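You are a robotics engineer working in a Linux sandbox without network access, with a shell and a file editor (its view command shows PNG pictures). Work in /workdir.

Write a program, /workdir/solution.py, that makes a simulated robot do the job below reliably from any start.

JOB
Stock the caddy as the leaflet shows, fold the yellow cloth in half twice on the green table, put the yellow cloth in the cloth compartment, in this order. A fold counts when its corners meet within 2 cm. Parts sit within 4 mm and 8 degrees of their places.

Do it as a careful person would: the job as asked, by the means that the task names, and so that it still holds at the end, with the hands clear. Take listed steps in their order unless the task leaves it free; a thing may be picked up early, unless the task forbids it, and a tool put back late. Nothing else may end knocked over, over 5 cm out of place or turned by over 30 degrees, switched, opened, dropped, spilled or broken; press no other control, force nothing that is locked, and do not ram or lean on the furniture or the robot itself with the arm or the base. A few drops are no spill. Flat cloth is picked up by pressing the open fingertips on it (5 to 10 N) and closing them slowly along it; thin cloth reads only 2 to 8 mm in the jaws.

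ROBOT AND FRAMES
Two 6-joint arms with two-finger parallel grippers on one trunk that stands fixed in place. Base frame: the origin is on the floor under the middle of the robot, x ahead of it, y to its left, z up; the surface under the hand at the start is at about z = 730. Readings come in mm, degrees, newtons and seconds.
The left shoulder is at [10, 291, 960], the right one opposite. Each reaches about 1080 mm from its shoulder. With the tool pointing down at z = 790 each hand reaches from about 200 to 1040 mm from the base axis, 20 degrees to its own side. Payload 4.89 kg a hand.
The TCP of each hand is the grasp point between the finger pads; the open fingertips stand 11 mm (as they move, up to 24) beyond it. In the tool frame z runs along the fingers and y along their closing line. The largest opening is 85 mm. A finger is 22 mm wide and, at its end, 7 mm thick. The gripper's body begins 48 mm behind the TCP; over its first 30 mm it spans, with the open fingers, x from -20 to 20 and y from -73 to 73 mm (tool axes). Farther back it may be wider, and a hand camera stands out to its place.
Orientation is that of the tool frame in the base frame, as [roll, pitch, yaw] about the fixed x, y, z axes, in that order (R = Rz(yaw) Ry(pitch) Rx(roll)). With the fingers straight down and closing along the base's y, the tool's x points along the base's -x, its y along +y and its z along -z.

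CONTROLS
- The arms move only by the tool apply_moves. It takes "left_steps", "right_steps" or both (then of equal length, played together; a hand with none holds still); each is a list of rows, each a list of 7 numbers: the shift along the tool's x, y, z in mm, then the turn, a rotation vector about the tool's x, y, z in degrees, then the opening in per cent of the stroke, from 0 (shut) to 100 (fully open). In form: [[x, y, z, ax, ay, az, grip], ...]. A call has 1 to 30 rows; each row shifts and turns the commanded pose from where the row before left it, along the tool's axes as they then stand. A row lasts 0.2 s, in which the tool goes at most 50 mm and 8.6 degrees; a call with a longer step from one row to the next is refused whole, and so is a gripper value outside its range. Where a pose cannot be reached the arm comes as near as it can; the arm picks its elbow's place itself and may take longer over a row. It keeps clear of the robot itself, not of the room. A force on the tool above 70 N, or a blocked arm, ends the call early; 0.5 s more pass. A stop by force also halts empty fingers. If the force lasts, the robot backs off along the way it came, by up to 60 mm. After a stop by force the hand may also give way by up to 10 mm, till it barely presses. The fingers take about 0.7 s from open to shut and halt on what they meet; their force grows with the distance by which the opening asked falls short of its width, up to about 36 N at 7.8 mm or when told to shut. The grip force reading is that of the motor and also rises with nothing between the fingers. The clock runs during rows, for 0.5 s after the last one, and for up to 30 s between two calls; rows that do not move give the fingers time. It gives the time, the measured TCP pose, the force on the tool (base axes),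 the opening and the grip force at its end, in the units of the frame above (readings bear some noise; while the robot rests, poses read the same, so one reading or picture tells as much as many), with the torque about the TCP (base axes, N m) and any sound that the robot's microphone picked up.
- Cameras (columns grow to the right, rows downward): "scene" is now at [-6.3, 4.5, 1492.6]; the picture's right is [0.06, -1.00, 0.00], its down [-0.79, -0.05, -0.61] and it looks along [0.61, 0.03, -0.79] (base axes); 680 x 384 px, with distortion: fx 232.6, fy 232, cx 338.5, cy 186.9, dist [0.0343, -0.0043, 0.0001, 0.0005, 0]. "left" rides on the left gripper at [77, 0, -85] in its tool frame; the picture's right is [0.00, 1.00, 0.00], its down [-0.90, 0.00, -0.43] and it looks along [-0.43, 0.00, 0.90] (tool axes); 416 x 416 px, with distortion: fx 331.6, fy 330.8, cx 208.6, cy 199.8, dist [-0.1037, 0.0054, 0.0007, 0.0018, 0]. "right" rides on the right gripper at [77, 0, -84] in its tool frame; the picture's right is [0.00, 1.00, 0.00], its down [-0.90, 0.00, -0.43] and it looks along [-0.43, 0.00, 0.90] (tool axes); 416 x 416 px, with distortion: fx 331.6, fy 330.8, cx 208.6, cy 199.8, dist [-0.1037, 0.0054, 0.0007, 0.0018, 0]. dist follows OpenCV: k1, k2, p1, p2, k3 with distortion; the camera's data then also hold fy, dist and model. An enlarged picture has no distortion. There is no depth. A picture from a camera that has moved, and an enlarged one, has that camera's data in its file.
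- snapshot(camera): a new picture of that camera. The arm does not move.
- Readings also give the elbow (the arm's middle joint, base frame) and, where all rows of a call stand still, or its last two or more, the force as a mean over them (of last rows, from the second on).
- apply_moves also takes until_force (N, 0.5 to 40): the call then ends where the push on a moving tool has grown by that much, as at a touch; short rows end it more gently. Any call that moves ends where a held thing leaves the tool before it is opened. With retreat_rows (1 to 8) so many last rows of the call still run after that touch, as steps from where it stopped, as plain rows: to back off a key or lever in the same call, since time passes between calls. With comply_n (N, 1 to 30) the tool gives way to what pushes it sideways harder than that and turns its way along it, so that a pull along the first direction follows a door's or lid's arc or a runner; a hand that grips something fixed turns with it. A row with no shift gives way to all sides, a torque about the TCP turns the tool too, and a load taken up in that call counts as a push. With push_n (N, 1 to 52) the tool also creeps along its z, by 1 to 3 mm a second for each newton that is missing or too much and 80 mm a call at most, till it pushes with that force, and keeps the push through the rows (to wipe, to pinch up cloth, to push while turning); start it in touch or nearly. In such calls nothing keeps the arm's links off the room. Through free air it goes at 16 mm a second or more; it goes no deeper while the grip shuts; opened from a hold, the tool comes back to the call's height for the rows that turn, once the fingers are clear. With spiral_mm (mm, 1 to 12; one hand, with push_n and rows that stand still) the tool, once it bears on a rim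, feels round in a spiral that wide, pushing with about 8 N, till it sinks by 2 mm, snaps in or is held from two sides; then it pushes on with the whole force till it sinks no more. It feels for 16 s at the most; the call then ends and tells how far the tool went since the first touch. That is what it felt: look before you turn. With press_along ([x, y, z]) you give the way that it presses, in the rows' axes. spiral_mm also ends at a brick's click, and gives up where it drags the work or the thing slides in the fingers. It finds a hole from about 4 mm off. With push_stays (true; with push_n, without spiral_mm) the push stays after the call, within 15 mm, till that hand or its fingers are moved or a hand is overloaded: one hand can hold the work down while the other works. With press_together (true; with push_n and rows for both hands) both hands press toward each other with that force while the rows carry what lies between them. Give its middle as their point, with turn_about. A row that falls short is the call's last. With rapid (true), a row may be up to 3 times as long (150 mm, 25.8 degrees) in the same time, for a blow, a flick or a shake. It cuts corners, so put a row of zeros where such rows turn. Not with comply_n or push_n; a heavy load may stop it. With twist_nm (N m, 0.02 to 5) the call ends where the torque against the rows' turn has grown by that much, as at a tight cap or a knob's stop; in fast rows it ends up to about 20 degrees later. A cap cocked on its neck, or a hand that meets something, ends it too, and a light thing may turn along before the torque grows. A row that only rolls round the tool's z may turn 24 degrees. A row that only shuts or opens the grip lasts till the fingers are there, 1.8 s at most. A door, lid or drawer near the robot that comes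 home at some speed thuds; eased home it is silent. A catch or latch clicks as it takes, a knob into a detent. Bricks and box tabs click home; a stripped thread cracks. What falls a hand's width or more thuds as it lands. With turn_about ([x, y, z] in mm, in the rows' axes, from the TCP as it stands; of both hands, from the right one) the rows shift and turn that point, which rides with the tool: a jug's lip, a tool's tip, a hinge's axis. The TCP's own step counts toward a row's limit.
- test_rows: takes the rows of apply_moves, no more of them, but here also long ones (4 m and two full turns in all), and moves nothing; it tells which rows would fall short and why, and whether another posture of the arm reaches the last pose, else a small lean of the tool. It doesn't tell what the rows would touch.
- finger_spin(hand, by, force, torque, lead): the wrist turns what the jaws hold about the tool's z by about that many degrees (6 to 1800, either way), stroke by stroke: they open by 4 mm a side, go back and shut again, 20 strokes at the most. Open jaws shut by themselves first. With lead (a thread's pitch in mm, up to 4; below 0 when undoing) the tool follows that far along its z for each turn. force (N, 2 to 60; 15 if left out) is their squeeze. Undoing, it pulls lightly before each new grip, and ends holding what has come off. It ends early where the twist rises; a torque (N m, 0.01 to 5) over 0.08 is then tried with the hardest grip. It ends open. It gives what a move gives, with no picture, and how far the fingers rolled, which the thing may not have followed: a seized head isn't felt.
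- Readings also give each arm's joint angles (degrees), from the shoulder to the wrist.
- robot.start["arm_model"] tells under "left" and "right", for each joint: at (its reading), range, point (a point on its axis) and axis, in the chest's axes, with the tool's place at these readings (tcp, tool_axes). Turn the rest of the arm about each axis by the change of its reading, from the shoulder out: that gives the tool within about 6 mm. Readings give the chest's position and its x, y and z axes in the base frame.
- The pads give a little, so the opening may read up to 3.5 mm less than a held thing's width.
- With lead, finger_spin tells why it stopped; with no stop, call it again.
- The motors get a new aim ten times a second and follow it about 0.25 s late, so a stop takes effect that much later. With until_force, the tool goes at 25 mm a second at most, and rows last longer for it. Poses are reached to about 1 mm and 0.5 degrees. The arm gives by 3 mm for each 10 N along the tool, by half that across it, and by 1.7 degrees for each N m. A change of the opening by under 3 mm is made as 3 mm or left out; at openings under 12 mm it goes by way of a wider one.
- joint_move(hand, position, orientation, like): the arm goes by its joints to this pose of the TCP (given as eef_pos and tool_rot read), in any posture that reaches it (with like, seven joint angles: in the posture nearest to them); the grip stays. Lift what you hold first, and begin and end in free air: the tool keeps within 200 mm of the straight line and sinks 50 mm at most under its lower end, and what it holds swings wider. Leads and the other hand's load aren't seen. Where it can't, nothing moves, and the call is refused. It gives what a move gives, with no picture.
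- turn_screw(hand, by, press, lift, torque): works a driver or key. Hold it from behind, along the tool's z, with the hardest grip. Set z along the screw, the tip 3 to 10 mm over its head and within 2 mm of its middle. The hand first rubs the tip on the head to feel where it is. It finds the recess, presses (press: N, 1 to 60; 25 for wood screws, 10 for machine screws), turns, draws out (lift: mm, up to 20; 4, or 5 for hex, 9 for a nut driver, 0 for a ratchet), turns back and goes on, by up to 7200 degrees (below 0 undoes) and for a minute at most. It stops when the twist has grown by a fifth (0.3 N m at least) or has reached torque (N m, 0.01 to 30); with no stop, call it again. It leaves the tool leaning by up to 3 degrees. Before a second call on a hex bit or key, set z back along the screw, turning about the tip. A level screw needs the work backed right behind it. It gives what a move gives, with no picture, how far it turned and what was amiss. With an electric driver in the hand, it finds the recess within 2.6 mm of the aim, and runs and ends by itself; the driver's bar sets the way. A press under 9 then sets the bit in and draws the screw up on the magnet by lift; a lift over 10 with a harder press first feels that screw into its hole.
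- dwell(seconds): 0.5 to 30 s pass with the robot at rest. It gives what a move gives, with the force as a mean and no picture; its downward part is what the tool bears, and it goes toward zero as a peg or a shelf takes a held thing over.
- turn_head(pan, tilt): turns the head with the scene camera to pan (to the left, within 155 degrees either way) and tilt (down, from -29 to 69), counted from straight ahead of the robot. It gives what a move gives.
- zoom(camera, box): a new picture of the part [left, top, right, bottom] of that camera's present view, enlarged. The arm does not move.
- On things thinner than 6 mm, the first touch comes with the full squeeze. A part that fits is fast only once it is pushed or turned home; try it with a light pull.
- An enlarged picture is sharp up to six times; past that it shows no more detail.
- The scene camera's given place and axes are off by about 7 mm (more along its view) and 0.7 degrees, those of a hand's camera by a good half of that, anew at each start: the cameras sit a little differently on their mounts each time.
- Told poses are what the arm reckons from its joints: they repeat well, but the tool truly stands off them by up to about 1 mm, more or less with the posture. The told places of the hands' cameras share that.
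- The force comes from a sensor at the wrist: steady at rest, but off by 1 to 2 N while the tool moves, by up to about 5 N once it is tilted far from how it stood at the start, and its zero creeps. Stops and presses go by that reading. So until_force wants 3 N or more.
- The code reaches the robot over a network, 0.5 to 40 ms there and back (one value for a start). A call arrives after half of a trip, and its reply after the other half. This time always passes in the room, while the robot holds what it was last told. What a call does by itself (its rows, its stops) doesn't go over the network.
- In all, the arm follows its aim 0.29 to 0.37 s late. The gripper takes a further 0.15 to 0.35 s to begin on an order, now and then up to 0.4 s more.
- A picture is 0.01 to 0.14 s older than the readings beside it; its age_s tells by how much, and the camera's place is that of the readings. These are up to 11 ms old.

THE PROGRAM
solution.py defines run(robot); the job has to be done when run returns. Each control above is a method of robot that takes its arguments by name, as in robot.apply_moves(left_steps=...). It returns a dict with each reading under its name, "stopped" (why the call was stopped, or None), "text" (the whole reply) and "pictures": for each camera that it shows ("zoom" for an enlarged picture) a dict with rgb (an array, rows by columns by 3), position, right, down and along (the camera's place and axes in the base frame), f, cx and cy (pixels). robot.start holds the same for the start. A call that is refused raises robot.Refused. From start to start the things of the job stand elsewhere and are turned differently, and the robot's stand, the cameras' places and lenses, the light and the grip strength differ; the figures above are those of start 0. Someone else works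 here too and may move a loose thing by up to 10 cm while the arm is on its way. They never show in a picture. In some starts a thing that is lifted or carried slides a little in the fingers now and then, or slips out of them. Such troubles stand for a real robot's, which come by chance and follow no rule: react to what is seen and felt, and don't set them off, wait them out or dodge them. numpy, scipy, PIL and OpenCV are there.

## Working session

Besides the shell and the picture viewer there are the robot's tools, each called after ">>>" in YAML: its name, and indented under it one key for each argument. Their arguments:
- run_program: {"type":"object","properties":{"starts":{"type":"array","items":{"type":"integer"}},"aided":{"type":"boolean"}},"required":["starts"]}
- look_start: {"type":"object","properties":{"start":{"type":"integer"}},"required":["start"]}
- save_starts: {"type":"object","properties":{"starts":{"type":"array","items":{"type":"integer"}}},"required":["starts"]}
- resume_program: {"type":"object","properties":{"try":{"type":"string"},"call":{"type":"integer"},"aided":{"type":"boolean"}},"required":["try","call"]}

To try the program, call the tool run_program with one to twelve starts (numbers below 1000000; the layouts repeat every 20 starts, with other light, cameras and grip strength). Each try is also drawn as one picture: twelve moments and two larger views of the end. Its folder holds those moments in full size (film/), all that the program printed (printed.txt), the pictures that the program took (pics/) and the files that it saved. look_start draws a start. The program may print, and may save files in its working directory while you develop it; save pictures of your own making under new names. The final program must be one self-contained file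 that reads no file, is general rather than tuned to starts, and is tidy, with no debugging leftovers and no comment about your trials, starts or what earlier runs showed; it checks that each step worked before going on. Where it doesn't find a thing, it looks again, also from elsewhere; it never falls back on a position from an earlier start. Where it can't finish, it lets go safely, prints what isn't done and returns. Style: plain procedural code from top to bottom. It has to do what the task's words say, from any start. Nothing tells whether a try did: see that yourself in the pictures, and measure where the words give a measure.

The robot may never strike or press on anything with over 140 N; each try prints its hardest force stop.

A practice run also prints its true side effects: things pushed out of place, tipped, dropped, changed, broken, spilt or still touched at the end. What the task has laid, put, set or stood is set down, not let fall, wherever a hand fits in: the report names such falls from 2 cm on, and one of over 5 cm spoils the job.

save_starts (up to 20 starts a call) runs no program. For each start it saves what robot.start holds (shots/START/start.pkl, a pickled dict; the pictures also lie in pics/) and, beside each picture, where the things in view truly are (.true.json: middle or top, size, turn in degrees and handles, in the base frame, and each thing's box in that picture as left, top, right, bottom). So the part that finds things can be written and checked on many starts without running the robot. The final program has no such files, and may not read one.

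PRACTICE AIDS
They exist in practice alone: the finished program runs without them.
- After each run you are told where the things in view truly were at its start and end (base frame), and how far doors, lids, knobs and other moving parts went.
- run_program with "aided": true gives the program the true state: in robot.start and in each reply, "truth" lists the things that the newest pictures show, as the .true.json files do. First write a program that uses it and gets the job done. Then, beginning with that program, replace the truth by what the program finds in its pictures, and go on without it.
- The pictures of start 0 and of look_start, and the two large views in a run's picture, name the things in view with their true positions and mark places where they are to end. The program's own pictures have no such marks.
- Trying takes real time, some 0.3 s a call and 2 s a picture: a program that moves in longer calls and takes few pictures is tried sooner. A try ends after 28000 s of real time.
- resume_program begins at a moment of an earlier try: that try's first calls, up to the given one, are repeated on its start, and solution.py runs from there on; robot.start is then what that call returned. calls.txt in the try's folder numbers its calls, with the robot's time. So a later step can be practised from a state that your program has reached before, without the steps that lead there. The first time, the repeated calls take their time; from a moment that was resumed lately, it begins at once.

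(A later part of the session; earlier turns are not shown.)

```bash
cd /workdir && cat build.sh && wc -l src/*.py && cat src/f_cloth.py
```

```text
#!/bin/bash
# build.sh [extra dev files]
cd /workdir; cat src/[a-z]_*.py "$@" > solution.py; python3 -m py_compile solution.py && python3 -m pyflakes solution.py 2>/dev/null; wc -l solution.py
  123 src/a_head.py
  221 src/b_move.py
   74 src/c_see.py
  266 src/d_find.py
  370 src/e_parts.py
  759 src/f_cloth.py
   34 src/z_run.py
 1847 total


# ---------------------------------------------------------------- seeing the cloth
# A cloth as seen is its outline and the points within it, both in x and y, and for each of these points
# how far inside the outline it lies if the edge of a layer shows there.

def cloth_in(pic, around, half, step, z):
    """The largest yellow patch over the green table within a square, taken to lie at this height."""
    near, right, left = S['table']
    points = flat(around, TABLE + z) + grid(half, step).reshape(int(2 * half / step) + 1, -1, 3)
    pixels = project(pic, points)
    tint = sample(pic['rgb'][..., 0].astype(np.float32) - pic['rgb'][..., 2], pixels)
    mask = ((sample(coloured(pic, 'yellow'), pixels) > 0.5) & (tint > 0.45 * cv2.dilate(tint, np.ones((7, 7)))) &
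            (points[..., 0] > near - 60) & (points[..., 1] > right) & (points[..., 1] < left)).astype(np.uint8)
    contour = max(cv2.findContours(mask, cv2.RETR_EXTERNAL, cv2.CHAIN_APPROX_NONE)[0], key=cv2.contourArea, default=None)
    if contour is None or cv2.contourArea(contour) * step ** 2 < 5000:
        return None
    filled = cv2.fillPoly(np.zeros_like(mask), [contour], 1)
    shade = np.log(cv2.GaussianBlur(sample(pic['rgb'][..., 0].astype(np.float32), pixels), (0, 0), 0.8) + 5)
    edges = cv2.morphologyEx(shade, cv2.MORPH_GRADIENT, np.ones((3, 3))) > 0.1
    depths = step * cv2.distanceTransform(filled, cv2.DIST_L2, 5) * edges
    return points[contour[:, 0, 1], contour[:, 0, 0], :2], points[filled > 0][:, :2], depths[filled > 0]


def cloth_from_head():
    for hand in HANDS:
        park(hand)
    for pan, tilt in ((10, 52), (35, 48), (-20, 48)):
        call('turn_head', pan=pan, tilt=tilt)
        cloth = cloth_in(head_picture(), (S['table'][0] + 300, np.mean(S['table'][1:])), 600, 4, 10)
        if cloth:
            return cloth[1].mean(0)
    raise RuntimeError("the yellow cloth wasn't found")


def look_down(point, distance):
    """The left hand's picture from above a point, with the right arm out of the way."""
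    poses = [view(flat(point, TABLE), down(0, lean), distance) for lean in range(-12, 40, 6)]
    pose = next((pose for pose in poses if reachable('left', *pose)), poses[-1])
    raised = {hand: (lifted(hand, 190), S['aim'][hand][1]) for hand in HANDS}
    goals = {'left': pose, 'right': (np.array([min(point[0], 600), min(point[1] - 330, raised['right'][0][1]), TABLE + 260]), down())}
    ways = {hand: route(hand, raised[hand], goals[hand]) for hand in HANDS}
    if not move({hand: [raised[hand], ways[hand][0], (*goals[hand], 85)] for hand in HANDS}, wait=1):
        go('right', *goals['right'])
        go('left', *pose, 85, wait=1)
    return snapshot('left')


def look_at_cloth(around=None, z=2):
    """The whole cloth as seen from above, beginning with a look around a place or at the free table."""
    around = work_area() + [22, 10] if around is None else around
    for attempt in range(6):
        around = cloth_from_head() if around is None else around
        pic = look_down(around, 490 + 30 * attempt)
        cloth = cloth_in(pic, around, 330, 1, z)
        if cloth:
            u, v = project(pic, np.insert(cloth[0], 2, TABLE + z, axis=1)).T
            clear_of_fingers = (v < 242) | (abs(u - pic['cx']) < 98)
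            if clear_of_fingers.all() and min(u.min(), v.min()) > 5 and max(u.max(), v.max()) < 410:
                return cloth
        around = cloth and (cloth[0].min(0) + cloth[0].max(0)) / 2
    raise RuntimeError("the yellow cloth wasn't seen whole")


def find_table_edge():
    """Note where the green top begins, as the left hand's camera sees it from above."""
    near, right, left = S['table']
    pic = look_down(work_area() - [60, 0], 490)
    offsets = grid(40, 1).reshape(81, 81, 3) * [1, 5, 0]
    green = sample(coloured(pic, 'table'), project(pic, offsets + [near, work_area()[1], TABLE])).mean(1)
    if green.max() > 0.2 and green[0] < green.max() / 2:
        S['table'] = (near + offsets[np.argmax(green > green.max() / 2), 0, 0], right, left)


def openness(cloth):
    return len(cloth[1]) / CLOTH ** 2


def wedge(cloth, point, reach):
    """The direction in which the cloth lies from a point of its outline, and the angle that it fills there."""
    offsets = cloth[1][abs(cloth[1][:, 0] - point[0]) < reach] - point
    offsets = offsets[np.hypot(*offsets.T) < reach]
    return unit(offsets.mean(0)), 360 * len(offsets) / (np.pi * reach ** 2)


def bluntness(cloth, point):
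    """How much blunter than a cloth's corner the outline is at a point."""
    return (max(0, wedge(cloth, point, 16)[1] - 106) + max(0, wedge(cloth, point, 40)[1] - 100)) / 20


def square_corner(cloth, tip, along):
    """Whether a tip is a flat corner with one of its edges in this direction."""
    inward, angle = wedge(cloth, tip, 45)
    return 78 < angle < 108 and 0.55 < inward @ along < 0.83


def tips(cloth):
    """The points where the outline juts out."""
    outline, found = cloth[0], []
    bends = cv2.approxPolyDP(outline.astype(np.float32)[:, None], 4, True)[:, 0].astype(float)
    for point in sorted(bends, key=lambda point: wedge(cloth, point, 40)[1]):
        inward, angle = wedge(cloth, point, 40)
        if angle < 155 and all(norm(point - other) > 22 for other in found):
            close = outline[np.hypot(*(outline - point).T) < 14]
            found.append(close[np.argmin(close @ inward)])
    return found


def extremes(cloth, turned=0):
    """The outermost points of a four-sided cloth that lies turned by about this much: near right, far right,
    far left and near left."""
    angle = turned + wrap(cv2.minAreaRect(cloth[0].astype(np.float32))[2] - turned, 90)
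    return np.array([cloth[0][np.argmax(cloth[0] @ way(angle + a))] for a in (-135, -45, 45, 135)])


def corners_of(cloth, turned=0):
    """Where its sides meet, in the same order."""
    ends, lines = extremes(cloth, turned), []
    for a, b in zip(ends, np.roll(ends, -1, 0)):
        length = max(norm(b - a), 1)
        share, off = ((cloth[0] - a) @ way(heading(b - a) + square) / length for square in (0, 90))
        side = (abs(share - 0.5) < 0.4) & (abs(off) < 0.2)
        slope, start = np.polyfit(share[side], off[side], 1) if side.sum() > 20 else (0, 0)
        normal = way(heading(b - a) + 90 + np.degrees(slope))
        lines.append([*normal, normal @ (a + start * length * normal)])
    return np.array([np.linalg.lstsq(pair[:, :2], pair[:, 2], rcond=None)[0] for pair in np.stack([np.roll(lines, 1, 0), lines], 1)])


def sides_of(corners):
    """The lengths of the right, the far, the left and the near side."""
    return np.hypot(*(corners - np.roll(corners, -1, 0)).T)


def missing(cloth, corners):
    """By how much the outline falls short of each corner."""
    return np.array([((corner - cloth[0]) @ unit(corner - corners.mean(0))).min() for corner in corners])


def four_sided(cloth):
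    corners = corners_of(cloth)
    return openness(cloth) > 0.68 and 185 < sides_of(corners).min() and sides_of(corners).max() < 300


def faults(cloth):
    """How far each corner of a nearly open cloth is from lying flat. Up to 1 is as good as flat.
    Short sides are mostly put down to the far hem, which was held last."""
    ends = extremes(cloth)
    shapes = [max(abs(wedge(cloth, end, 16)[1] - 104) / 22, abs(wedge(cloth, end, 40)[1] - 95) / 14, norm(end - corner) / 7)
              for end, corner in zip(ends, corners_of(cloth))]
    short = np.maximum(0, CLOTH - 4 - sides_of(ends))
    return shapes + (short + np.roll(short, 1)) / [40, 18, 18, 40]


def skew(cloth):
    """How far the far edge is shifted to the left of the near one, measured against the right and the left side."""
    ends = extremes(cloth)
    return (norm(ends[2] - ends[0]) - norm(ends[3] - ends[1])) / np.sqrt(2)


def cloth_end(cloth, point, outward):
    """A point near the outline, moved along a direction to where the cloth ends."""
    along, aside = ((cloth[0] - point) @ way(heading(outward) + square) for square in (0, 90))
    return point + outward * along[(abs(aside) < 12) & (abs(along) < 40)].max(initial=-40)


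def folded(cloth, times, allowance, outward=(0, 0)):
    """Whether the cloth has the shape of one folded once or twice, with no layer standing out or turned back.
    Where the direction of its loose corners is given, wrinkles at the opposite corner don't count."""
    corners = corners_of(cloth, FOLD_HEADING - 180)
    excess = sides_of(corners) - np.array([3 - times, 1, 3 - times, 1]) * CLOTH / 2
    seam = np.sort(cloth[2] * ((cloth[1] - cloth[1].mean(0)) @ outward > -20))[-6]
    return (-10 - allowance < excess.min() and excess.max() < 6 + allowance and missing(cloth, corners).max() < 9 + allowance and
            abs(openness(cloth) - 0.5 ** times) < 0.022 + allowance / 400 and seam < 11.5 + 2 * allowance)


# ---------------------------------------------------------------- handling the cloth

def work_area():
    """The middle of the free place beside the caddy."""
    wall = in_caddy(grid(1, 2) * [*CADDY_HALF, 0])[:, 1].max()
    return np.array([S['table'][0] + 170, wall + 200])


def fingertips_at(spot, z, R, opening=0):
    """The hand's pose that brings the lowest edge of the fingertips to a height over a spot of the table."""
    edge = -11 * np.sign(R[2, 0]) * min(1, abs(R[2, 0]) / 0.1)
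    lower_finger = max(0, abs(R[2, 1]) - 0.07) * (opening / 2 + 5)
    return flat(spot, TABLE + z + lower_finger) - R @ [edge, 0, finger_length(opening)], R


def stretched_to(hand, spot, z, R):
    """The same for shut fingers, which lean away from the shoulder or toward it as far as the arm's reach needs."""
    away = spot - shoulder(hand)[:2]
    for angle in range(0, 46, 3):
        A = tipped(away, angle if norm(away) > 600 else -angle) @ R
        p = flat(spot, TABLE + z) - A[:, 2] * finger_length(0)
        if STRETCH[0] + 5 < stretch_and_roll(hand, p, A)[0] < STRETCH[1] - 5:
            break
    return p, A


def fingertips(hand):
    p, R = S['aim'][hand]
    return p + R[:, 2] * finger_length(0)


def leans_for(hand, spot, yaw, opening):
    """The leans with which a hand can press both fingertips on a spot, the least first."""
    points, leans = hand_points(opening), []
    for lean in (0, 12, -12, 22, -22, 32, -32) if spot[0] > S['table'][0] + 5 else ():
        poses = [fingertips_at(spot, z, down(yaw, lean), opening) for z in (0, 60)]
        if all(reachable(hand, *pose) for pose in poses) and clearance(poses[0][0] + points @ poses[0][1].T) > 10:
            leans.append(lean)
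    return leans


def press(spots, newtons, floor, evenly):
    """Set each hand's fingertips gently on its spot, on a floor of this height, with about this force.
    To press evenly, the hands rock till both their fingers bear alike."""
    free = {hand: (force(hand)[2], torque(hand)) for hand in spots}
    heights = {hand: floor + np.array([4.5, 2, 1.3 - newtons / 3.3]) for hand in spots}
    turned = {hand: S['aim'][hand][1] for hand in spots}
    axes = {hand: np.cross(R[:, 1], UP) * evenly for hand, R in turned.items()}
    for hand in spots:
        S['aim'][hand] = (measured(hand)[0], turned[hand])
    for attempt in range(5):
        move({hand: [fingertips_at(spot, z, turned[hand], width(hand)) for z in heights[hand]] for hand, spot in spots.items()},
             step=10, wait=1)
        lack = {hand: newtons - force(hand)[2] + free[hand][0] for hand in spots}
        lopsided = {hand: (torque(hand) - free[hand][1]) @ axes[hand] for hand in spots}
        if max(map(abs, lack.values())) < 2 and max(map(abs, lopsided.values())) < 0.06:
            break
        heights = {hand: heights[hand][-1:] - np.clip(lack[hand] / 3.3, -3, 3) for hand in spots}
        turned = {hand: turn(3 * np.clip(lopsided[hand], -0.2, 0.2) * axes[hand]) @ turned[hand] for hand in spots}


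def slide_fingers(shifts, first, last, rise, pace=6, ease=2):
    """Open or shut the fingers along the cloth while each hand moves by its shift, then raise the hands.
    They ease off where they are nearly shut, and go on when a ridge gives way between them."""
    openings = [*np.linspace(first, max(last, 12), int(abs(last - first) / pace) + 1)[1:], last, last, last]
    ways = {}
    for hand, shift in shifts.items():
        p, R = S['aim'][hand]
        ways[hand] = [(p + shift * (opening - first) / (last - first) + UP * np.interp(opening, (12, 24), (ease, 0)) -
                       0.85 * (finger_length(opening) - finger_length(first)) * R[:, 2], R, opening) for opening in openings]
        ways[hand].append((ways[hand][-1][0] + UP * rise, R, last))
    for attempt in range(3):
        if move(ways) or last > first or 'held thing' not in str(S['reply']['stopped']):
            break
        ways = {hand: [station for station in ways[hand] if station[2] < max(map(width, ways)) + 3] for hand in ways}


def approach(hand, spot, R, opening):
    """The stations that bring the fingertips just over a spot."""
    above = stretched_to(hand, spot, 140, R)
    return [route(hand, S['aim'][hand], above)[0], (*above, opening)] + [fingertips_at(spot, z, R, opening) for z in (60, 20)]


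def touch(grips, opening, newtons, floor=0, evenly=False):
    """Press each hand's fingertips on its spot, turned as given. Tells whether the hands got there."""
    arrived = move({hand: approach(hand, *grip[:2], opening) for hand, grip in grips.items()}, wait=1)
    if arrived:
        press({hand: grip[0] for hand, grip in grips.items()}, newtons, floor, evenly)
    return arrived


def holding(hands):
    return all(0.9 < width(hand) < 20 for hand in hands)


def pinch(grips, opening, newtons=6, pace=6, floor=0, ease=2, evenly=False):
    """Pinch up the cloth, shifting the hands while the fingers shut. Tells whether every hand holds cloth."""
    if touch(grips, opening, newtons, floor, evenly):
        slide_fingers({hand: flat(grip[2]) for hand, grip in grips.items()}, opening, 0, 8, pace, ease)
    return holding(grips)


def let_go(hands):
    """Open the hands and raise them. Cloth that they hold in the air is first lowered onto the free table."""
    if any(holding([hand]) and fingertips(hand)[2] > TABLE + 40 for hand in hands):
        shift = flat(work_area() + [0, 20]) - flat(np.mean([fingertips(hand) for hand in hands], 0))
        move({hand: [(lifted(hand, 190),), (lifted(hand, 190) + shift,)] for hand in hands}, wait=1)
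        move({hand: [(shifted(hand, UP * (TABLE + 25 - fingertips(hand)[2])),)] for hand in hands}, until_force=8)
    move({hand: [(None, None, max(42, width(hand))), (None,), (None,), (None,), (lifted(hand, 90),)] for hand in hands})
< truncated lines 297-499 >
...}
            laying = [holding_at(holds, span, start + [x, 0], z) for x, z in ((5, 90), (70, 60))]
            laying += [{hand: fingertips_at(spots[hand] + [x, 0], z, turned[hand]) for hand in HANDS} for x, z in ((-30, 40), (0, 7))]
            if carry_cloth(laying, step=30):
                unroll(spots, turned, way(0), 5)
                return [spot + [40, 0] for spot in spots.values()]
        places = [fingertips(hand)[:2] for hand in HANDS]
    let_go(HANDS)
    return places


def square_up(cloth):
    """Draw a skewed cloth square: press on the ends of its short diagonal and slide the hands apart.
    Tells whether the hands got there."""
    ends = extremes(cloth)[[3, 1] if skew(cloth) > 0 else [2, 0]]
    along = unit(ends[0] - ends[1])
    spots = {hand: end - SIDE[hand] * 48 * along for hand, end in zip(HANDS, ends)}
    grips = {hand: (spot, setting_down(hand, spot, down(heading(spot - shoulder(hand)[:2])))) for hand, spot in spots.items()}
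    arrived = touch(grips, 32, 5)
    if arrived:
        move({hand: [(shifted(hand, SIDE[hand] * flat(along) * (2.3 + 0.38 * abs(skew(cloth)))),)] for hand in HANDS}, step=3)
    move({hand: [(lifted(hand, 90),)] for hand in HANDS})
    return arrived


def middle_grips(cloth):
    """How both hands can pinch the ends of a spread cloth's middle line, or None if it lies out of their reach."""
    corners = corners_of(cloth)
    along = unit(corners[2:].sum(0) - corners[:2].sum(0))
    spots, yaw = {'left': corners[2:].mean(0) - 16 * along, 'right': corners[:2].mean(0) + 16 * along}, heading(along) - 180
    if all(leans_for(hand, spot, yaw, 44) for hand, spot in spots.items()):
        return {hand: (spot, leaning(hand, [spot], yaw, 0, 6 * SIDE[hand]), (0, 0)) for hand, spot in spots.items()}
    return None


def smooth(cloth, limit):
    """Iron a nearly open cloth and draw it square while that helps. Gives the cloth and whether it then lies flat."""
    before, pulls = np.inf, 0
    while four_sided(cloth) and openness(cloth) > 0.8 and sides_of(corners_of(cloth)).min() > 222 and middle_grips(cloth):
        corners, fault = corners_of(cloth), faults(cloth)
        excess = np.maximum(fault - 0.85, 0).sum()
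        if missing(cloth, corners).max() < 7 * limit and abs(skew(cloth)) > 4 * max(limit, fault.max()) and pulls < 4:
            pulls += 1 if square_up(cloth) else 4
        elif 0.15 < excess < 0.7 * before:
            before = excess
            for k in np.flatnonzero(fault > max(0.9, 0.55 * fault.max())):
                iron(corners[k], unit(corners.mean(0) - corners[k]))
        else:
            return cloth, fault.max() < limit and abs(skew(cloth)) < 7 * limit
        cloth = look_at_cloth()
    return cloth, False


def spread(cloth):
    """Work the cloth until it lies flat and square, and give it as it then lies."""
    used, best, idle = [], 0, 0
    for attempt in range(30):
        cloth, lies_flat = smooth(cloth, 1.25 + 0.05 * max(0, attempt - 6))
        if lies_flat:
            return cloth
        best, idle = max(best, openness(cloth)), 0 if openness(cloth) > best + 0.04 else idle + 1
        stacked = folded(cloth, 2, 15) or (openness(cloth) < 0.3 and attempt % 3 == 2)
        plan = not stacked and idle < 3 + 3 * (best > 0.75) and best_edge(cloth, used)
        if plan:
            used = stretch_edge(*plan)
        else:
            used, best = drag_out(cloth, used, stacked), 0
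        cloth = look_at_cloth()
    raise RuntimeError("the yellow cloth didn't come to lie flat")


# ---------------------------------------------------------------- folding the cloth

def first_fold(cloth):
    """Lift the cloth by its middle line and lay it down doubled, with the crease toward the robot's right.
    The way down sweeps the hems back along the table and then keeps the cloth taut."""
    if not pinch(middle_grips(cloth), 38, 9, evenly=True):
        return let_go(HANDS)
    holds, span, centre, angle = line_held()
    ahead = way(FOLD_HEADING + 90)
    path = ((154, 140, 0), (142, 114, 0), (86, 106, 0), (48, 80, 0), (16, 41, 21), (0, 12, 35))
    for end in (work_area() - [x, 0] for x in range(22, 63, 10)):
        stations = [holding_at(upright(holds), span - 3, end - back * ahead, z, FOLD_HEADING, tipped(-ahead, lean)) for back, z, lean in path]
        if reachable('right', *stations[0]['right']):
            break
    if not (carry_cloth([holding_at(holds, span - 3, centre, 150, angle), stations[0]], step=30, wait=2) and
            carry_cloth(stations[1:], step=18, wait=1)):
        return let_go(HANDS)
    move({hand: [(shifted(hand, UP * 4), None, 16), (None,), (None,), (shifted(hand, flat(36 * ahead, 24)),),
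                 (shifted(hand, flat(36 * ahead, 120)),)] for hand in HANDS}, step=20)


def leaning(hand, spots, yaw, first, step):
    """The rotation with the least lean, from the first on, with which a hand reaches each of these spots."""
    for lean in range(first, 41 * np.sign(step), step):
        if all(reachable(hand, *fingertips_at(spot, 0, down(yaw, lean))) for spot in spots):
            break
    return down(yaw, lean)


def second_fold(strip):
    """Lay the doubled cloth's far end on its near end. One finger of each hand stands on the cloth while the other
    rolls the end up against it; the right hand leans aside to leave room."""
    corners = corners_of(strip, FOLD_HEADING - 180)
    angle = heading(corners[3] - corners[2]) - 90
    across, ahead = way(angle), way(angle + 90)
    ends = {'left': corners[2] - 24 * across, 'right': corners[1] + 12 * across}
    spots = {hand: cloth_end(strip, end, -ahead) + 18 * ahead for hand, end in ends.items()}
    goals = {hand: cloth_end(strip, end + CLOTH * ahead, ahead) - 40 * ahead + 3 * across for hand, end in ends.items()}
    for aside in (28, 32, 36):
        turned = {hand: leaning(hand, [spots[hand], goals[hand]], angle + flip, lean, 6)
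                  for hand, flip, lean in (('left', -180, 0), ('right', 0, aside))}
        if lines_apart(*(arm_line(hand, *fingertips_at(goals[hand], 10, tipped(-ahead, 15) @ turned[hand])) for hand in HANDS)):
            break
    tilted = {hand: tipped(ahead, 4) @ turned[hand] for hand in HANDS}
    if touch({hand: (spots[hand], tilted[hand]) for hand in HANDS}, 50, 10, 2.3):
        slide_fingers({hand: flat(25 * ahead, -1.7) for hand in HANDS}, 50, 0, 0, ease=1)
    arc = ((0, 10, 0), (0.2, 55, 4.5), (0.45, 86, 12), (0.7, 68, 15), (0.9, 32, 15), (1, 11, 15))
    stations = [{hand: fingertips_at((1 - share) * (spots[hand] + 25 * ahead) + share * goals[hand], z, tipped(-ahead, lean) @ turned[hand])
                 for hand in HANDS} for share, z, lean in arc]
    if holding(HANDS) and carry_cloth(stations, step=18, wait=1):
        unroll(goals, tilted, ahead, 11)
    else:
        let_go(HANDS)


def loose_corner(quarter, outward):
    """The corner of the twice folded cloth that lies most in a direction, and the direction of its diagonal."""
    corners = corners_of(quarter, FOLD_HEADING)
    k = np.argmax(corners @ outward)
    return corners[k], unit(corners[k] - corners[k - 2])


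def wipe_corners(quarter):
    """Hold the twice folded cloth down with the right hand while one left finger wipes its loose corners flat.
    Both hands stay open, for shut fingers catch in the cloth."""
    corner, outward = loose_corner(quarter, way(FOLD_HEADING - 45))
    along = way(heading(outward) + 8)
    spots = {'left': corner - 70 * along, 'right': corner - 145 * outward}
    turned = {'left': tipped(-along, 10) @ leaning('left', [spots['left'], corner], heading(along) - 90, 0, 6),
              'right': leaning('right', [spots['right']], heading(outward) - 25, 32, 4)}
    if touch({hand: (spots[hand], turned[hand]) for hand in HANDS}, 36, 4, 3):
        wipe = [(shifted('left', flat(x * along, z)),) for x, z in ((0, 0), (45, 0), (75, -2.5))]
        move({'left': wipe, 'right': [(shifted('right', -2 * UP),)] * 3}, step=5, until_force=18)
    move({hand: [(lifted(hand, 110),)] for hand in HANDS})


# ---------------------------------------------------------------- putting the cloth away
# The folded cloth is slid till its loose corners stand out over the table's near edge, and is taken there by its faces.

def scooping(place, z, opening, lean):
    """The left hand's station that has its lower fingertip at a place and height, with the fingers slanting ahead."""
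    R = tipped(way(0), 35) @ down(90, lean)
    return flat(place, TABLE + z) - R @ [0, opening / 2, finger_length(opening)], R, opening


def stowing(length, lean):
    """The places, heights and rotations through which the left hand lays the cloth into the compartment, from where
    it hangs by this length over one corner to where its loose corners lie in the opposite one."""
    outward = way(S['caddy'][2] + 45)
    end = in_caddy(COMPARTMENT)[:2] + (length - 100) * outward
    start = end - (length - 2) * outward + 12 * way(S['caddy'][2])
    path = ((0, length + 6, 0), (0.12, length - 10, 0), (0.42, 0.76 * length, 6), (0.72, 0.45 * length, 14),
            (0.92, 0.18 * length, 20), (1, 8 + lean / 6, 20))
    return [(start + share * (end - start), CADDY_FLOOR + z, tipped(-outward, slant) @ down(S['caddy'][2] - 45, lean))
            for share, z, slant in path]


def scoop_lean(y):
    """The least lean with which the left hand can scoop this far to the left and then reach the compartment."""
    for lean in range(0, 31, 6):
        poses = [scooping((S['table'][0] - 50, y), z, 85, lean)[:2] for z in (-24, 30, 110)]
        poses += [(flat(place, TABLE + z) - R[:, 2] * finger_length(0), R) for place, z, R in stowing(160, lean)]
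        if all(reachable('left', *pose) for pose in poses):
            break
    return lean


def slide_to_edge(quarter, outward):
    """Press on the folded cloth, turn its loose corners toward the robot and slide them out over the table's edge.
    Gives the place where it then lies."""
    corner, outward = loose_corner(quarter, outward)
    spot, yaw = corner - 88 * outward, heading(outward) - 90
    least = work_area()[1] - 70
    goal = np.array([S['table'][0] - 31 + ((quarter[0] - spot) @ outward).max(), min(np.arange(max(spot[1], least + 1), least, -10), key=lambda y: scoop_lean(y + 10))])
    turning = np.array([max(spot[0], S['table'][0] + 150), goal[1]]) if abs(wrap(yaw - 90)) > 20 else goal
    stations = ((spot, yaw), (turning, yaw), (turning, 90), (goal, 90))
    lean = next((lean for lean in (0, 10, -10, 20, -20) if
                 all(reachable('left', *fingertips_at(place, 5, down(angle, lean), 76)) for place, angle in stations)), 0)
    if touch({'left': (spot, down(yaw, lean))}, 76, 5, 7):
        offset = (S['aim']['left'][0] - flat(spot)) @ down(yaw, lean)
        move({'left': [(flat(place) + down(angle, lean) @ offset, down(angle, lean)) for place, angle in stations[1:]]}, step=14, wait=1)
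    go('left', lifted('left', 90))
    return goal


def scoop(tip, lean):
    """Take the overhanging corners with one finger above them and one that comes up from well below, under any that
    droop. Tells whether the layers lie flat between the fingers; if they don't, they are let go again."""
    near = S['table'][0]
    rise = (tip[0] - near + 20) / 0.82
    above = [scooping((tip[0] + x, tip[1]), z, 85, lean) for x, z in ((-20, 120), (-20, 30), (-6, -20))]
    under = [scooping((near + x, tip[1]), z, 85, lean) for x, z in ((rise - 10, -34), (rise, -34), (rise / 2 - 3, -10), (-2, 7))]
    if move({'left': [route('left', S['aim']['left'], above[0][:2])[0]] + above}, wait=1) and move({'left': under}, step=6, wait=1):
        slide_fingers({'left': 39.5 * under[0][1][:, 1]}, 85, 0, 0, 9, 0)
        if 2 < width('left') < 7:
            return True
        slide_fingers({'left': -39.5 * under[0][1][:, 1]}, 0, 85, 0, 9, 0)
    move({'left': under[::-1] + above[::-1]}, step=15)
    return False


def lay_in_compartment(grip, length, lean):
    """Lift the scooped cloth from the place of its grip, lay it into the compartment and pat its loose corners down."""
    laying, outward = stowing(length, lean), way(S['caddy'][2] + 45)
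    (start, _, R), (end, _, slanted) = laying[0], laying[-1]
    lift = [(grip + [x, 0], z, tipped(way(0), slant) @ down(90, lean)) for x, z, slant in ((15, 45, 35), (65, 125, 17), (130, length + 80, 0))]
    hang = lift + [(start + [30, 110], length + 100, down(0, lean)), (start, length + 60, R), laying[0]]
    for stations, step in ((hang, 25), (laying[1:], 16)):
        if not carry_cloth([{'left': stretched_to('left', *station)} for station in stations], step=step, wait=3):
            return let_go(['left'])
    away = [stretched_to('left', end + x * outward, z, A) for x, z, A in ((20, 32, slanted), (32, 60, R), (20, 120, R))]
    move({'left': [(shifted('left', UP * 3), None, 20), (None,), (None,)] + away}, step=10)
    spot = end + 18 * outward
    touch({'left': (spot, setting_down('left', spot, R))}, 0, 8, CADDY_FLOOR + 6)
    go('left', lifted('left', 120))


def look_at_caddy():
    for x, distance in ((-30, 330), (30, 420)):
        if refind_caddy(look_down(in_caddy([x, 0, 0]), distance)) is not None:
            break


def put_away(quarter):
    """Take the folded cloth from the table to the compartment. Gives the cloth as it then lies."""
    outward = way(FOLD_HEADING - 45)
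    look_at_caddy()
    park('right')
    for attempt in range(3):
        quarter, outward = look_at_cloth(slide_to_edge(quarter, outward) + [40, 0], 6), way(180)
        if not folded(quarter, 2, 12, outward):
            break
        near, xs = S['table'][0], quarter[0][:, 0]
        tip = np.array([xs.min(), quarter[0][xs < xs.min() + 25, 1].mean()])
        if 23 < near - tip[0] < 38 and scoop(tip, scoop_lean(tip[1])):
            lay_in_compartment(np.array([near - 1, tip[1]]), xs.max() - near + 1, scoop_lean(tip[1]))
            look_at_caddy()
            return look_at_cloth(in_caddy(COMPARTMENT)[:2], CADDY_FLOOR + 8)
    return look_at_cloth(quarter[1].mean(0))


def fold_and_stow():
    """Spread the cloth, fold it twice and put it away, checking each step. After a bad one it is spread anew."""
    find_table_edge()
    cloth = look_at_cloth()
    for allowance in (0, 0, 0, 0.5, 1, 1, 2, 3, 5, 8):
        first_fold(spread(cloth))
        cloth = look_at_cloth(work_area(), 4)
        if not folded(cloth, 1, allowance + 2):
            continue
        second_fold(cloth)
        cloth = look_at_cloth(work_area() + [-20, 90], 8)
        if not folded(cloth, 2, allowance + 14):
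            continue
        wipe_corners(cloth)
        cloth = look_at_cloth(cloth[1].mean(0), 8)
        if not folded(cloth, 2, allowance + 5, way(FOLD_HEADING - 45)):
            continue
        cloth = put_away(cloth)
        if folded(cloth, 2, allowance, way(S['caddy'][2] + 45)) and in_compartment(cloth[0], 3).all():
            return
    raise RuntimeError("the yellow cloth didn't come out neatly folded")
```

```bash
cd /workdir && cat src/a_head.py src/b_move.py src/z_run.py
```

```text
"""Stock the caddy, fold the yellow cloth in half twice and lay it in the cloth compartment.

Lengths are in mm and angles in degrees. A pose is a position and a rotation matrix in the base frame.
"""
from functools import cache

import cv2
import numpy as np
from scipy.ndimage import map_coordinates
from scipy.optimize import least_squares
from scipy.spatial.transform import Rotation

TABLE = 730.0
UP = np.array([0.0, 0.0, 1.0])
HANDS = ('left', 'right')
SIDE = {'left': 1, 'right': -1}
CAMERA = np.array([77.0, 0.0, -85.0])
STRETCH = (180, 803)  # how near to its shoulder and how far from it an arm holds its wrist
PARKED = {'left': (430, 480, 1050), 'right': (400, -640, 1050)}

# The parts, in the leaflet's order. shape: convex pieces from the foot up, each a colour and (height, radius) pairs.
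# place: the holder's middle and the height of its rim, in the caddy's frame. rim: the rim's radius.
# hold: the fingertips' height on the part. width: what the jaws close on.
PARTS = {
    'dusting brush': dict(
        shape=[('brown', [(0, 12.4), (35, 12.4), (39, 10.5)]), (None, [(39, 9.8), (49, 9.8)]),
               ('dark', [(49, 9.8), (70.5, 13), (74.5, 9.7)])],
        place=(-54.1, -59.6, 27.8), rim=15.2, hold=26, width=26),
    'screen cleaner': dict(
        shape=[('blue', [(0, 15), (54, 15), (62, 13), (68, 9)]), ('white', [(65, 10), (87.5, 10), (88.5, 9)])],
        place=(-54.1, 0.2, 27.8), rim=17.7, hold=36, width=30),
    'contact spray can': dict(
        shape=[('red', [(0, 17.5), (63, 17.5)]), (None, [(63, 17.5), (74, 15.8)]),
               ('red', [(73, 15.8), (93, 15.8), (95, 14.3)])],
        place=(-54.1, 60.0, 27.8), rim=20.1, hold=46, width=35),
    'fuse pack': dict(
        shape=[('yellow', [(0, 1), (29, 1)])],
        place=(-116.7, -2.8, 17.6), rim=0, hold=15, width=22),
    'tape roll': dict(
        shape=[('orange', [(0, 26), (18.4, 26)])],
        place=(-117.0, 54.5, 23.0), rim=0, hold=6, width=52),
    'heat paste': dict(
        shape=[('grey', [(0, 14), (36, 14)]), ('white', [(36, 14), (37, 14)])],
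        place=(-130.8, -44.6, 19.7), rim=16.5, hold=18, width=28),
    'solder dispenser': dict(
        shape=[('green', [(0, 9.7), (51, 9.7)]), ('dark', [(51, 10.3), (59, 10.3), (61, 7)])],
        place=(-100.0, -70.2, 23.8), rim=12.5, hold=32, width=21),
}
JAW_ROOM = 11.0
FUSE_HALF = (24.7, 10.7)
CADDY_HALF = (155.0, 93.0)
CADDY_FLOOR = 6.0
COMPARTMENT = np.array([66.0, 0.0, CADDY_FLOOR])
COMPARTMENT_HALF = np.array([85.0, 89.0])
CLOTH = 274.0
FOLD_HEADING = 132.0  # of the first crease: both hands then have room for the second fold

# Ranges of greenness, warmth and lightness (see tones).
COLOURS = {
    'table': ((0.11, 0.30), (-0.12, 0.12), (-1.5, 0.9)),
    'grey': ((-0.08, 0.09), (0.02, 0.38), (-1.5, 1.5)),
    'red': ((-1.0, -0.11), (0.25, 2.5), (-2.0, 1.5)),
    'orange': ((-0.14, 0.16), (0.5, 2.5), (-1.2, 1.5)),
    'yellow': ((0.15, 1.0), (0.45, 2.5), (-1.3, 1.5)),
    'brown': ((-0.03, 0.18), (0.42, 1.05), (-1.3, 0.15)),
    'blue': ((-0.1, 0.25), (-2.0, -0.25), (-2.0, 1.0)),
    'green': ((0.27, 1.0), (-0.3, 0.25), (-1.8, -0.1)),
    'white': ((-0.07, 0.10), (0.08, 0.38), (-0.2, 1.5)),
    'dark': ((-0.08, 0.11), (0.0, 0.40), (-2.2, -0.2)),
}

S = {}  # the robot, its last readings and what is known of the table


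# ---------------------------------------------------------------- geometry

def norm(v):
    return float(np.linalg.norm(v))


def unit(v):
    return np.asarray(v, float) / (norm(v) + 1e-12)


def heading(v):
    return float(np.degrees(np.arctan2(v[1], v[0])))


def way(angle):
    return np.array([np.cos(np.radians(angle)), np.sin(np.radians(angle))])


def wrap(angle, period=360):
    return (angle + period / 2) % period - period / 2


def flat(xy, z=0.0):
    return np.array([xy[0], xy[1], z], float)


def turn(vector):
    return Rotation.from_rotvec(np.radians(vector)).as_matrix()


def spin(angle):
    return turn([0, 0, angle])


def down(yaw=0.0, lean=0.0):
    """Fingers down with the camera behind them; yaw and lean turn and tip them ahead."""
    return spin(yaw) @ np.diag([-1.0, 1.0, -1.0]) @ turn([0, -lean, 0])


def tipped(direction, angle):
    """The rotation that leans downward fingers toward a level direction."""
    d = unit(direction)
    return turn(angle * np.array([d[1], -d[0], 0]))


def grid(half, step):
    """Level shifts on a square grid."""
    ticks = np.arange(-half, half + step / 2, step)
    return np.stack(np.meshgrid(ticks, ticks, [0.0], indexing='ij'), -1).reshape(-1, 3)

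# ---------------------------------------------------------------- the arms

def shoulder(hand):
    return np.array([60.0, 420.0 * SIDE[hand], 960.0])


def wrist(hand, p, R):
    """The wrist's middle seen from the shoulder, the normal of the arm's plane and the axis that bends the wrist."""
    centre = p - 242 * R[:, 2] - shoulder(hand)
    swing = heading(centre) + SIDE[hand] * np.degrees(np.arcsin(min(1.0, 134 / norm(centre[:2]))))
    normal = flat(way(swing + 90))
    return centre, normal, unit(np.cross(R[:, 2], normal))


def stretch_and_roll(hand, p, R):
    """How far the arm has to stretch for a pose, and the angle of its last joint."""
    centre, normal, axis = wrist(hand, p, R)
    span = centre - 100 * axis
    roll = np.degrees(np.arctan2(-R[:, 0] @ np.cross(axis, R[:, 2]), -R[:, 0] @ axis))
    return norm(span - normal * (span @ normal)), SIDE[hand] * roll


def reachable(hand, p, R):
    stretch, roll = stretch_and_roll(hand, p, R)
    return STRETCH[0] < stretch < STRETCH[1] and abs(roll) < 160


def arm_line(hand, p, R):
    """Points along the arm from the elbow to the gripper's body."""
    centre, normal, axis = wrist(hand, p, R)
    bend = centre - 100 * axis
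    forearm = bend + SIDE[hand] * 127 * normal
    span = forearm - normal * (forearm @ normal)
    length = min(norm(span), 816)
    along = (length ** 2 + 425 ** 2 - 392 ** 2) / (2 * length)
    elbow = along * unit(span) + np.sqrt(max(0, 425 ** 2 - along ** 2)) * np.cross(unit(span), normal)
    joints = [elbow, forearm, bend, centre, centre + 142 * R[:, 2]]
    return shoulder(hand) + np.vstack([np.linspace(a, b, 8) for a, b in zip(joints, joints[1:])])


def lines_apart(one, other):
    """Whether the two arms, given by their lines, have room beside each other."""
    return np.linalg.norm(one[:, None] - other, axis=2).min() > 135


def finger_length(opening):
    """How far the fingertips stand beyond the TCP."""
    return np.sqrt(57.15 ** 2 - (opening / 2 - 4.9) ** 2) - 32.9


@cache
def hand_points(opening):
    """Points all over the fingers, the gripper, the camera and the wrist, in the tool frame."""
    tip, jaw = finger_length(opening), opening / 2
    boxes = [((-11, 11), (jaw, jaw + 8), (tip - 20, tip)), ((-11, 11), (jaw, jaw + 14), (tip - 40, tip - 20)),
             ((-14, 14), (jaw, jaw + 28), (-48, tip - 40)), ((-20, 20), (0, max(jaw + 31, 62)), (-78, -48)),
             ((-38, 38), (0, 50), (-150, -78)), ((50, 102), (0, 23), (-115, -74)), ((-45, 45), (0, 45), (-290, -150))]
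    half = np.vstack([np.stack(np.meshgrid(*[np.linspace(a, b, int((b - a) / 14) + 2) for a, b in box]), -1).reshape(-1, 3)
                      for box in boxes])
    return np.vstack([half, half * [1, -1, 1]])


def box_gap(local, half):
    beyond = abs(local) - half
    return (np.linalg.norm(np.maximum(beyond, 0), axis=1) + np.minimum(beyond.max(1), 0)).min(initial=np.inf)


def in_compartment(points, margin=0):
    local = (points[..., :2] - in_caddy(COMPARTMENT)[:2]) @ spin(S['caddy'][2])[:2, :2]
    return (abs(local) < COMPARTMENT_HALF + margin).all(-1)


def clearance(points, but=None):
    """The least distance from the points to the caddy, the leaflet and the parts."""
    foot, angle = S['leaflet']
    gaps = [box_gap((points[~in_compartment(points, -10)] - in_caddy([0, 0, 12])) @ spin(S['caddy'][2]), (*CADDY_HALF, 12)),
            box_gap((points - foot) @ spin(angle) @ turn([0, 20, 0]) - [70, 0, 141], (76, 216, 147))]
    for name, pose in S['parts'].items():
        if name != but:
            local = (points - middle(name, pose)) @ pose[1]
            if name == 'fuse pack':
                gaps.append(box_gap(local, (*FUSE_HALF, height(name) / 2)))
            else:
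                gaps.append(box_gap(np.c_[np.hypot(local[:, 0], local[:, 1]), local[:, 2]], (radius(name), height(name) / 2)))
    return min(gaps)


def call(control, **arguments):
    reply = getattr(S['robot'], control)(**arguments)
    if 'left_eef_pos' in reply:
        S['reply'] = reply
    return reply


def width(hand):
    return S['reply'][hand + '_width']


def force(hand):
    return np.array(S['reply'][hand + '_ft_force'], float)


def torque(hand):
    return np.array(S['reply'][hand + '_ft_torque'], float)


def measured(hand):
    angles = S['reply'][hand + '_tool_rot']
    return np.array(S['reply'][hand + '_eef_pos'], float), Rotation.from_euler('xyz', angles, degrees=True).as_matrix()


def move(ways, step=45, wait=0, **options):
    """Move hands together along straight lines. ways gives each hand's stations (position, rotation, opening),
    where None or nothing keeps a value. Tells whether the move ran to its end."""
    aims = {hand: S['aim'][hand] for hand in ways}
    rows = {hand: [] for hand in ways}
    for stations in zip(*ways.values()):
        legs, count = {}, 1
        for hand, station in zip(ways, stations):
            p, R, opening = (*station, None, None)[:3]
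            p0, R0 = aims[hand]
            aims[hand] = (p0 if p is None else np.array(p, float), R0 if R is None else R)
            if opening is not None:
                S['grip'][hand] = float(np.clip(opening / 0.85, 0, 100))
            legs[hand] = (R0, aims[hand][0] - p0, Rotation.from_matrix(R0.T @ aims[hand][1]).as_rotvec(degrees=True))
            count = max(count, int(np.ceil(norm(legs[hand][1]) / step)), int(np.ceil(norm(legs[hand][2]) / 8)))
        for hand, (R0, shift, rotation) in legs.items():
            rows[hand] += [[*(shift @ R0 @ turn(rotation * i / count) / count).tolist(), *(rotation / count).tolist(),
                            S['grip'][hand]] for i in range(count)]
    for hand in ways:
        rows[hand] += [[0, 0, 0, 0, 0, 0, S['grip'][hand]]] * wait
    for first in range(0, len(rows[hand]), 30):
        steps = {hand + '_steps': rows[hand][first:first + 30] for hand in ways}
        if call('apply_moves', **steps, **options)['stopped']:
            break
    misses = {hand: norm(measured(hand)[0] - aims[hand][0]) for hand in ways}
    for hand in ways:
        exact = not S['reply']['stopped'] and 'push_n' not in options and misses[hand] < 8
        S['aim'][hand] = aims[hand] if exact else measured(hand)
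    return not S['reply']['stopped'] and max(misses.values()) < 25


def go(hand, p=None, R=None, opening=None, **options):
    return move({hand: [(p, R, opening)]}, **options)


def shifted(hand, shift):
    return S['aim'][hand][0] + shift


def lifted(hand, z):
    """The hand's position, raised to a height over the table if it is lower."""
    return shifted(hand, UP * max(0.0, TABLE + z - S['aim'][hand][0][2]))


def route(hand, start, goal):
    """Stations from one pose to another that turn the last joint through its middle, not against its stop."""
    first, last = (stretch_and_roll(hand, *pose)[1] for pose in (start, goal))
    if abs(last - first) < 140:
        return [goal]
    return [((start[0] + goal[0]) / 2, goal[1] @ spin(SIDE[hand] * (last - first) / 2)), goal]


def along_route(stations):
    """Poses on the way through the stations."""
    for (p0, R0), (p1, R1) in zip(stations, stations[1:]):
        rotation = Rotation.from_matrix(R0.T @ R1).as_rotvec(degrees=True)
        for share in np.linspace(0, 1, int(norm(p1 - p0) / 25 + norm(rotation) / 20) + 2):
            yield p0 + share * (p1 - p0), R0 @ turn(share * rotation)


def ways_apart(ways):
    """Whether both arms have room beside each other as they go through their stations together."""
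    for share in np.arange(0.25, len(ways['left']), 0.25):
        lines = []
        for hand in HANDS:
            (p0, R0), (p1, R1) = (station[:2] for station in ([S['aim'][hand]] + ways[hand])[int(share):int(share) + 2])
            rotation = Rotation.from_matrix(R0.T @ R1).as_rotvec(degrees=True)
            lines.append(arm_line(hand, p0 + share % 1 * (p1 - p0), R0 @ turn(share % 1 * rotation)))
        if not lines_apart(*lines):
            return False
    return True


def travel(hand, p, R, opening=None, then=()):
    """Take an empty hand to a pose over the things on the table, and on through further stations."""
    points = hand_points(85)
    for z in (150, 220, 290, 360):
        first = (lifted(hand, z), S['aim'][hand][1])
        stations = [first] + route(hand, first, (p + UP * max(0, TABLE + z - p[2]), R))
        if 'leaflet' not in S or min(clearance(q + points @ A.T) for q, A in along_route(stations)) > 8:
            break
    stations = [first] + [(q, A, opening) for q, A in stations[1:] + [(p, R)]]
    return move({hand: stations + list(then)}, wait=1)


def park(hand):
    travel(hand, np.array(PARKED[hand], float), down())


def view(point, R, distance):
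    """The pose from which a hand's camera sees a point a little above the picture's middle."""
    return point - R @ (CAMERA + distance * np.array([-0.27, 0, 0.963])), R


def snapshot(hand):
    return remounted(call('snapshot', camera=hand)['pictures'][hand], S['mount'][hand])


def head_picture(point=None, size=0):
    """The head's whole picture, or an enlarged one that spans about this size around a point."""
    if point is None:
        pic = S['wide'] = call('snapshot', camera='scene')['pictures']['scene']
    else:
        wide = S['wide']
        u, v = project(wide, point - S['head shift'])
        half = size / 2 * wide['f'] / ((point - wide['position']) @ wide['along'])
        box = np.clip([u - 1.77 * half, v - half, u + 1.77 * half, v + half], 0, wide['rgb'].shape[1::-1] * 2)
        pic = call('zoom', camera='scene', box=[int(edge) for edge in box])['pictures']['zoom']
    return dict(pic, position=pic['position'] + S['head shift'])


# ---------------------------------------------------------------- the job

def begin(robot):
    S.clear()
    S.update({'robot': robot, 'reply': robot.start, 'parts': {}, 'stocked': [], 'dropped': set(), 'head shift': np.zeros(3),
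              'mount': {hand: np.zeros(6) for hand in HANDS}, 'grip': {hand: 100.0 for hand in HANDS}})
    S['aim'] = {hand: measured(hand) for hand in HANDS}


def clear_hands():
    """Lower whatever is still held until it rests, let it go, and take both hands away."""
    S['aim'] = {hand: measured(hand) for hand in HANDS}
    held = [hand for hand in HANDS if width(hand) > 0.85 * S['grip'][hand] + 0.9 and S['grip'][hand] < 60]
    if held:
        move({hand: [(shifted(hand, UP * (TABLE + 8 - fingertips(hand)[2])),)] for hand in held}, step=5, until_force=4)
        move({hand: [(None, None, width(hand) + 12), (None,), (None,), (None,)] for hand in held})
    for hand in HANDS:
        park(hand)


def run(robot):
    begin(robot)
    try:
        survey()
        for name in PARTS:
            stock(name)
        fold_and_stow()
        print('Done: the caddy is stocked, and the yellow cloth lies folded twice in its compartment.')
    except (RuntimeError, robot.Refused) as trouble:
        undone = [f'the {name} into its holder' for name in loose_parts()] + ['the yellow cloth folded and into its compartment']
        print(f'Stopped, because {trouble}. Not done: {"; ".join(undone)}.')
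    clear_hands()
```

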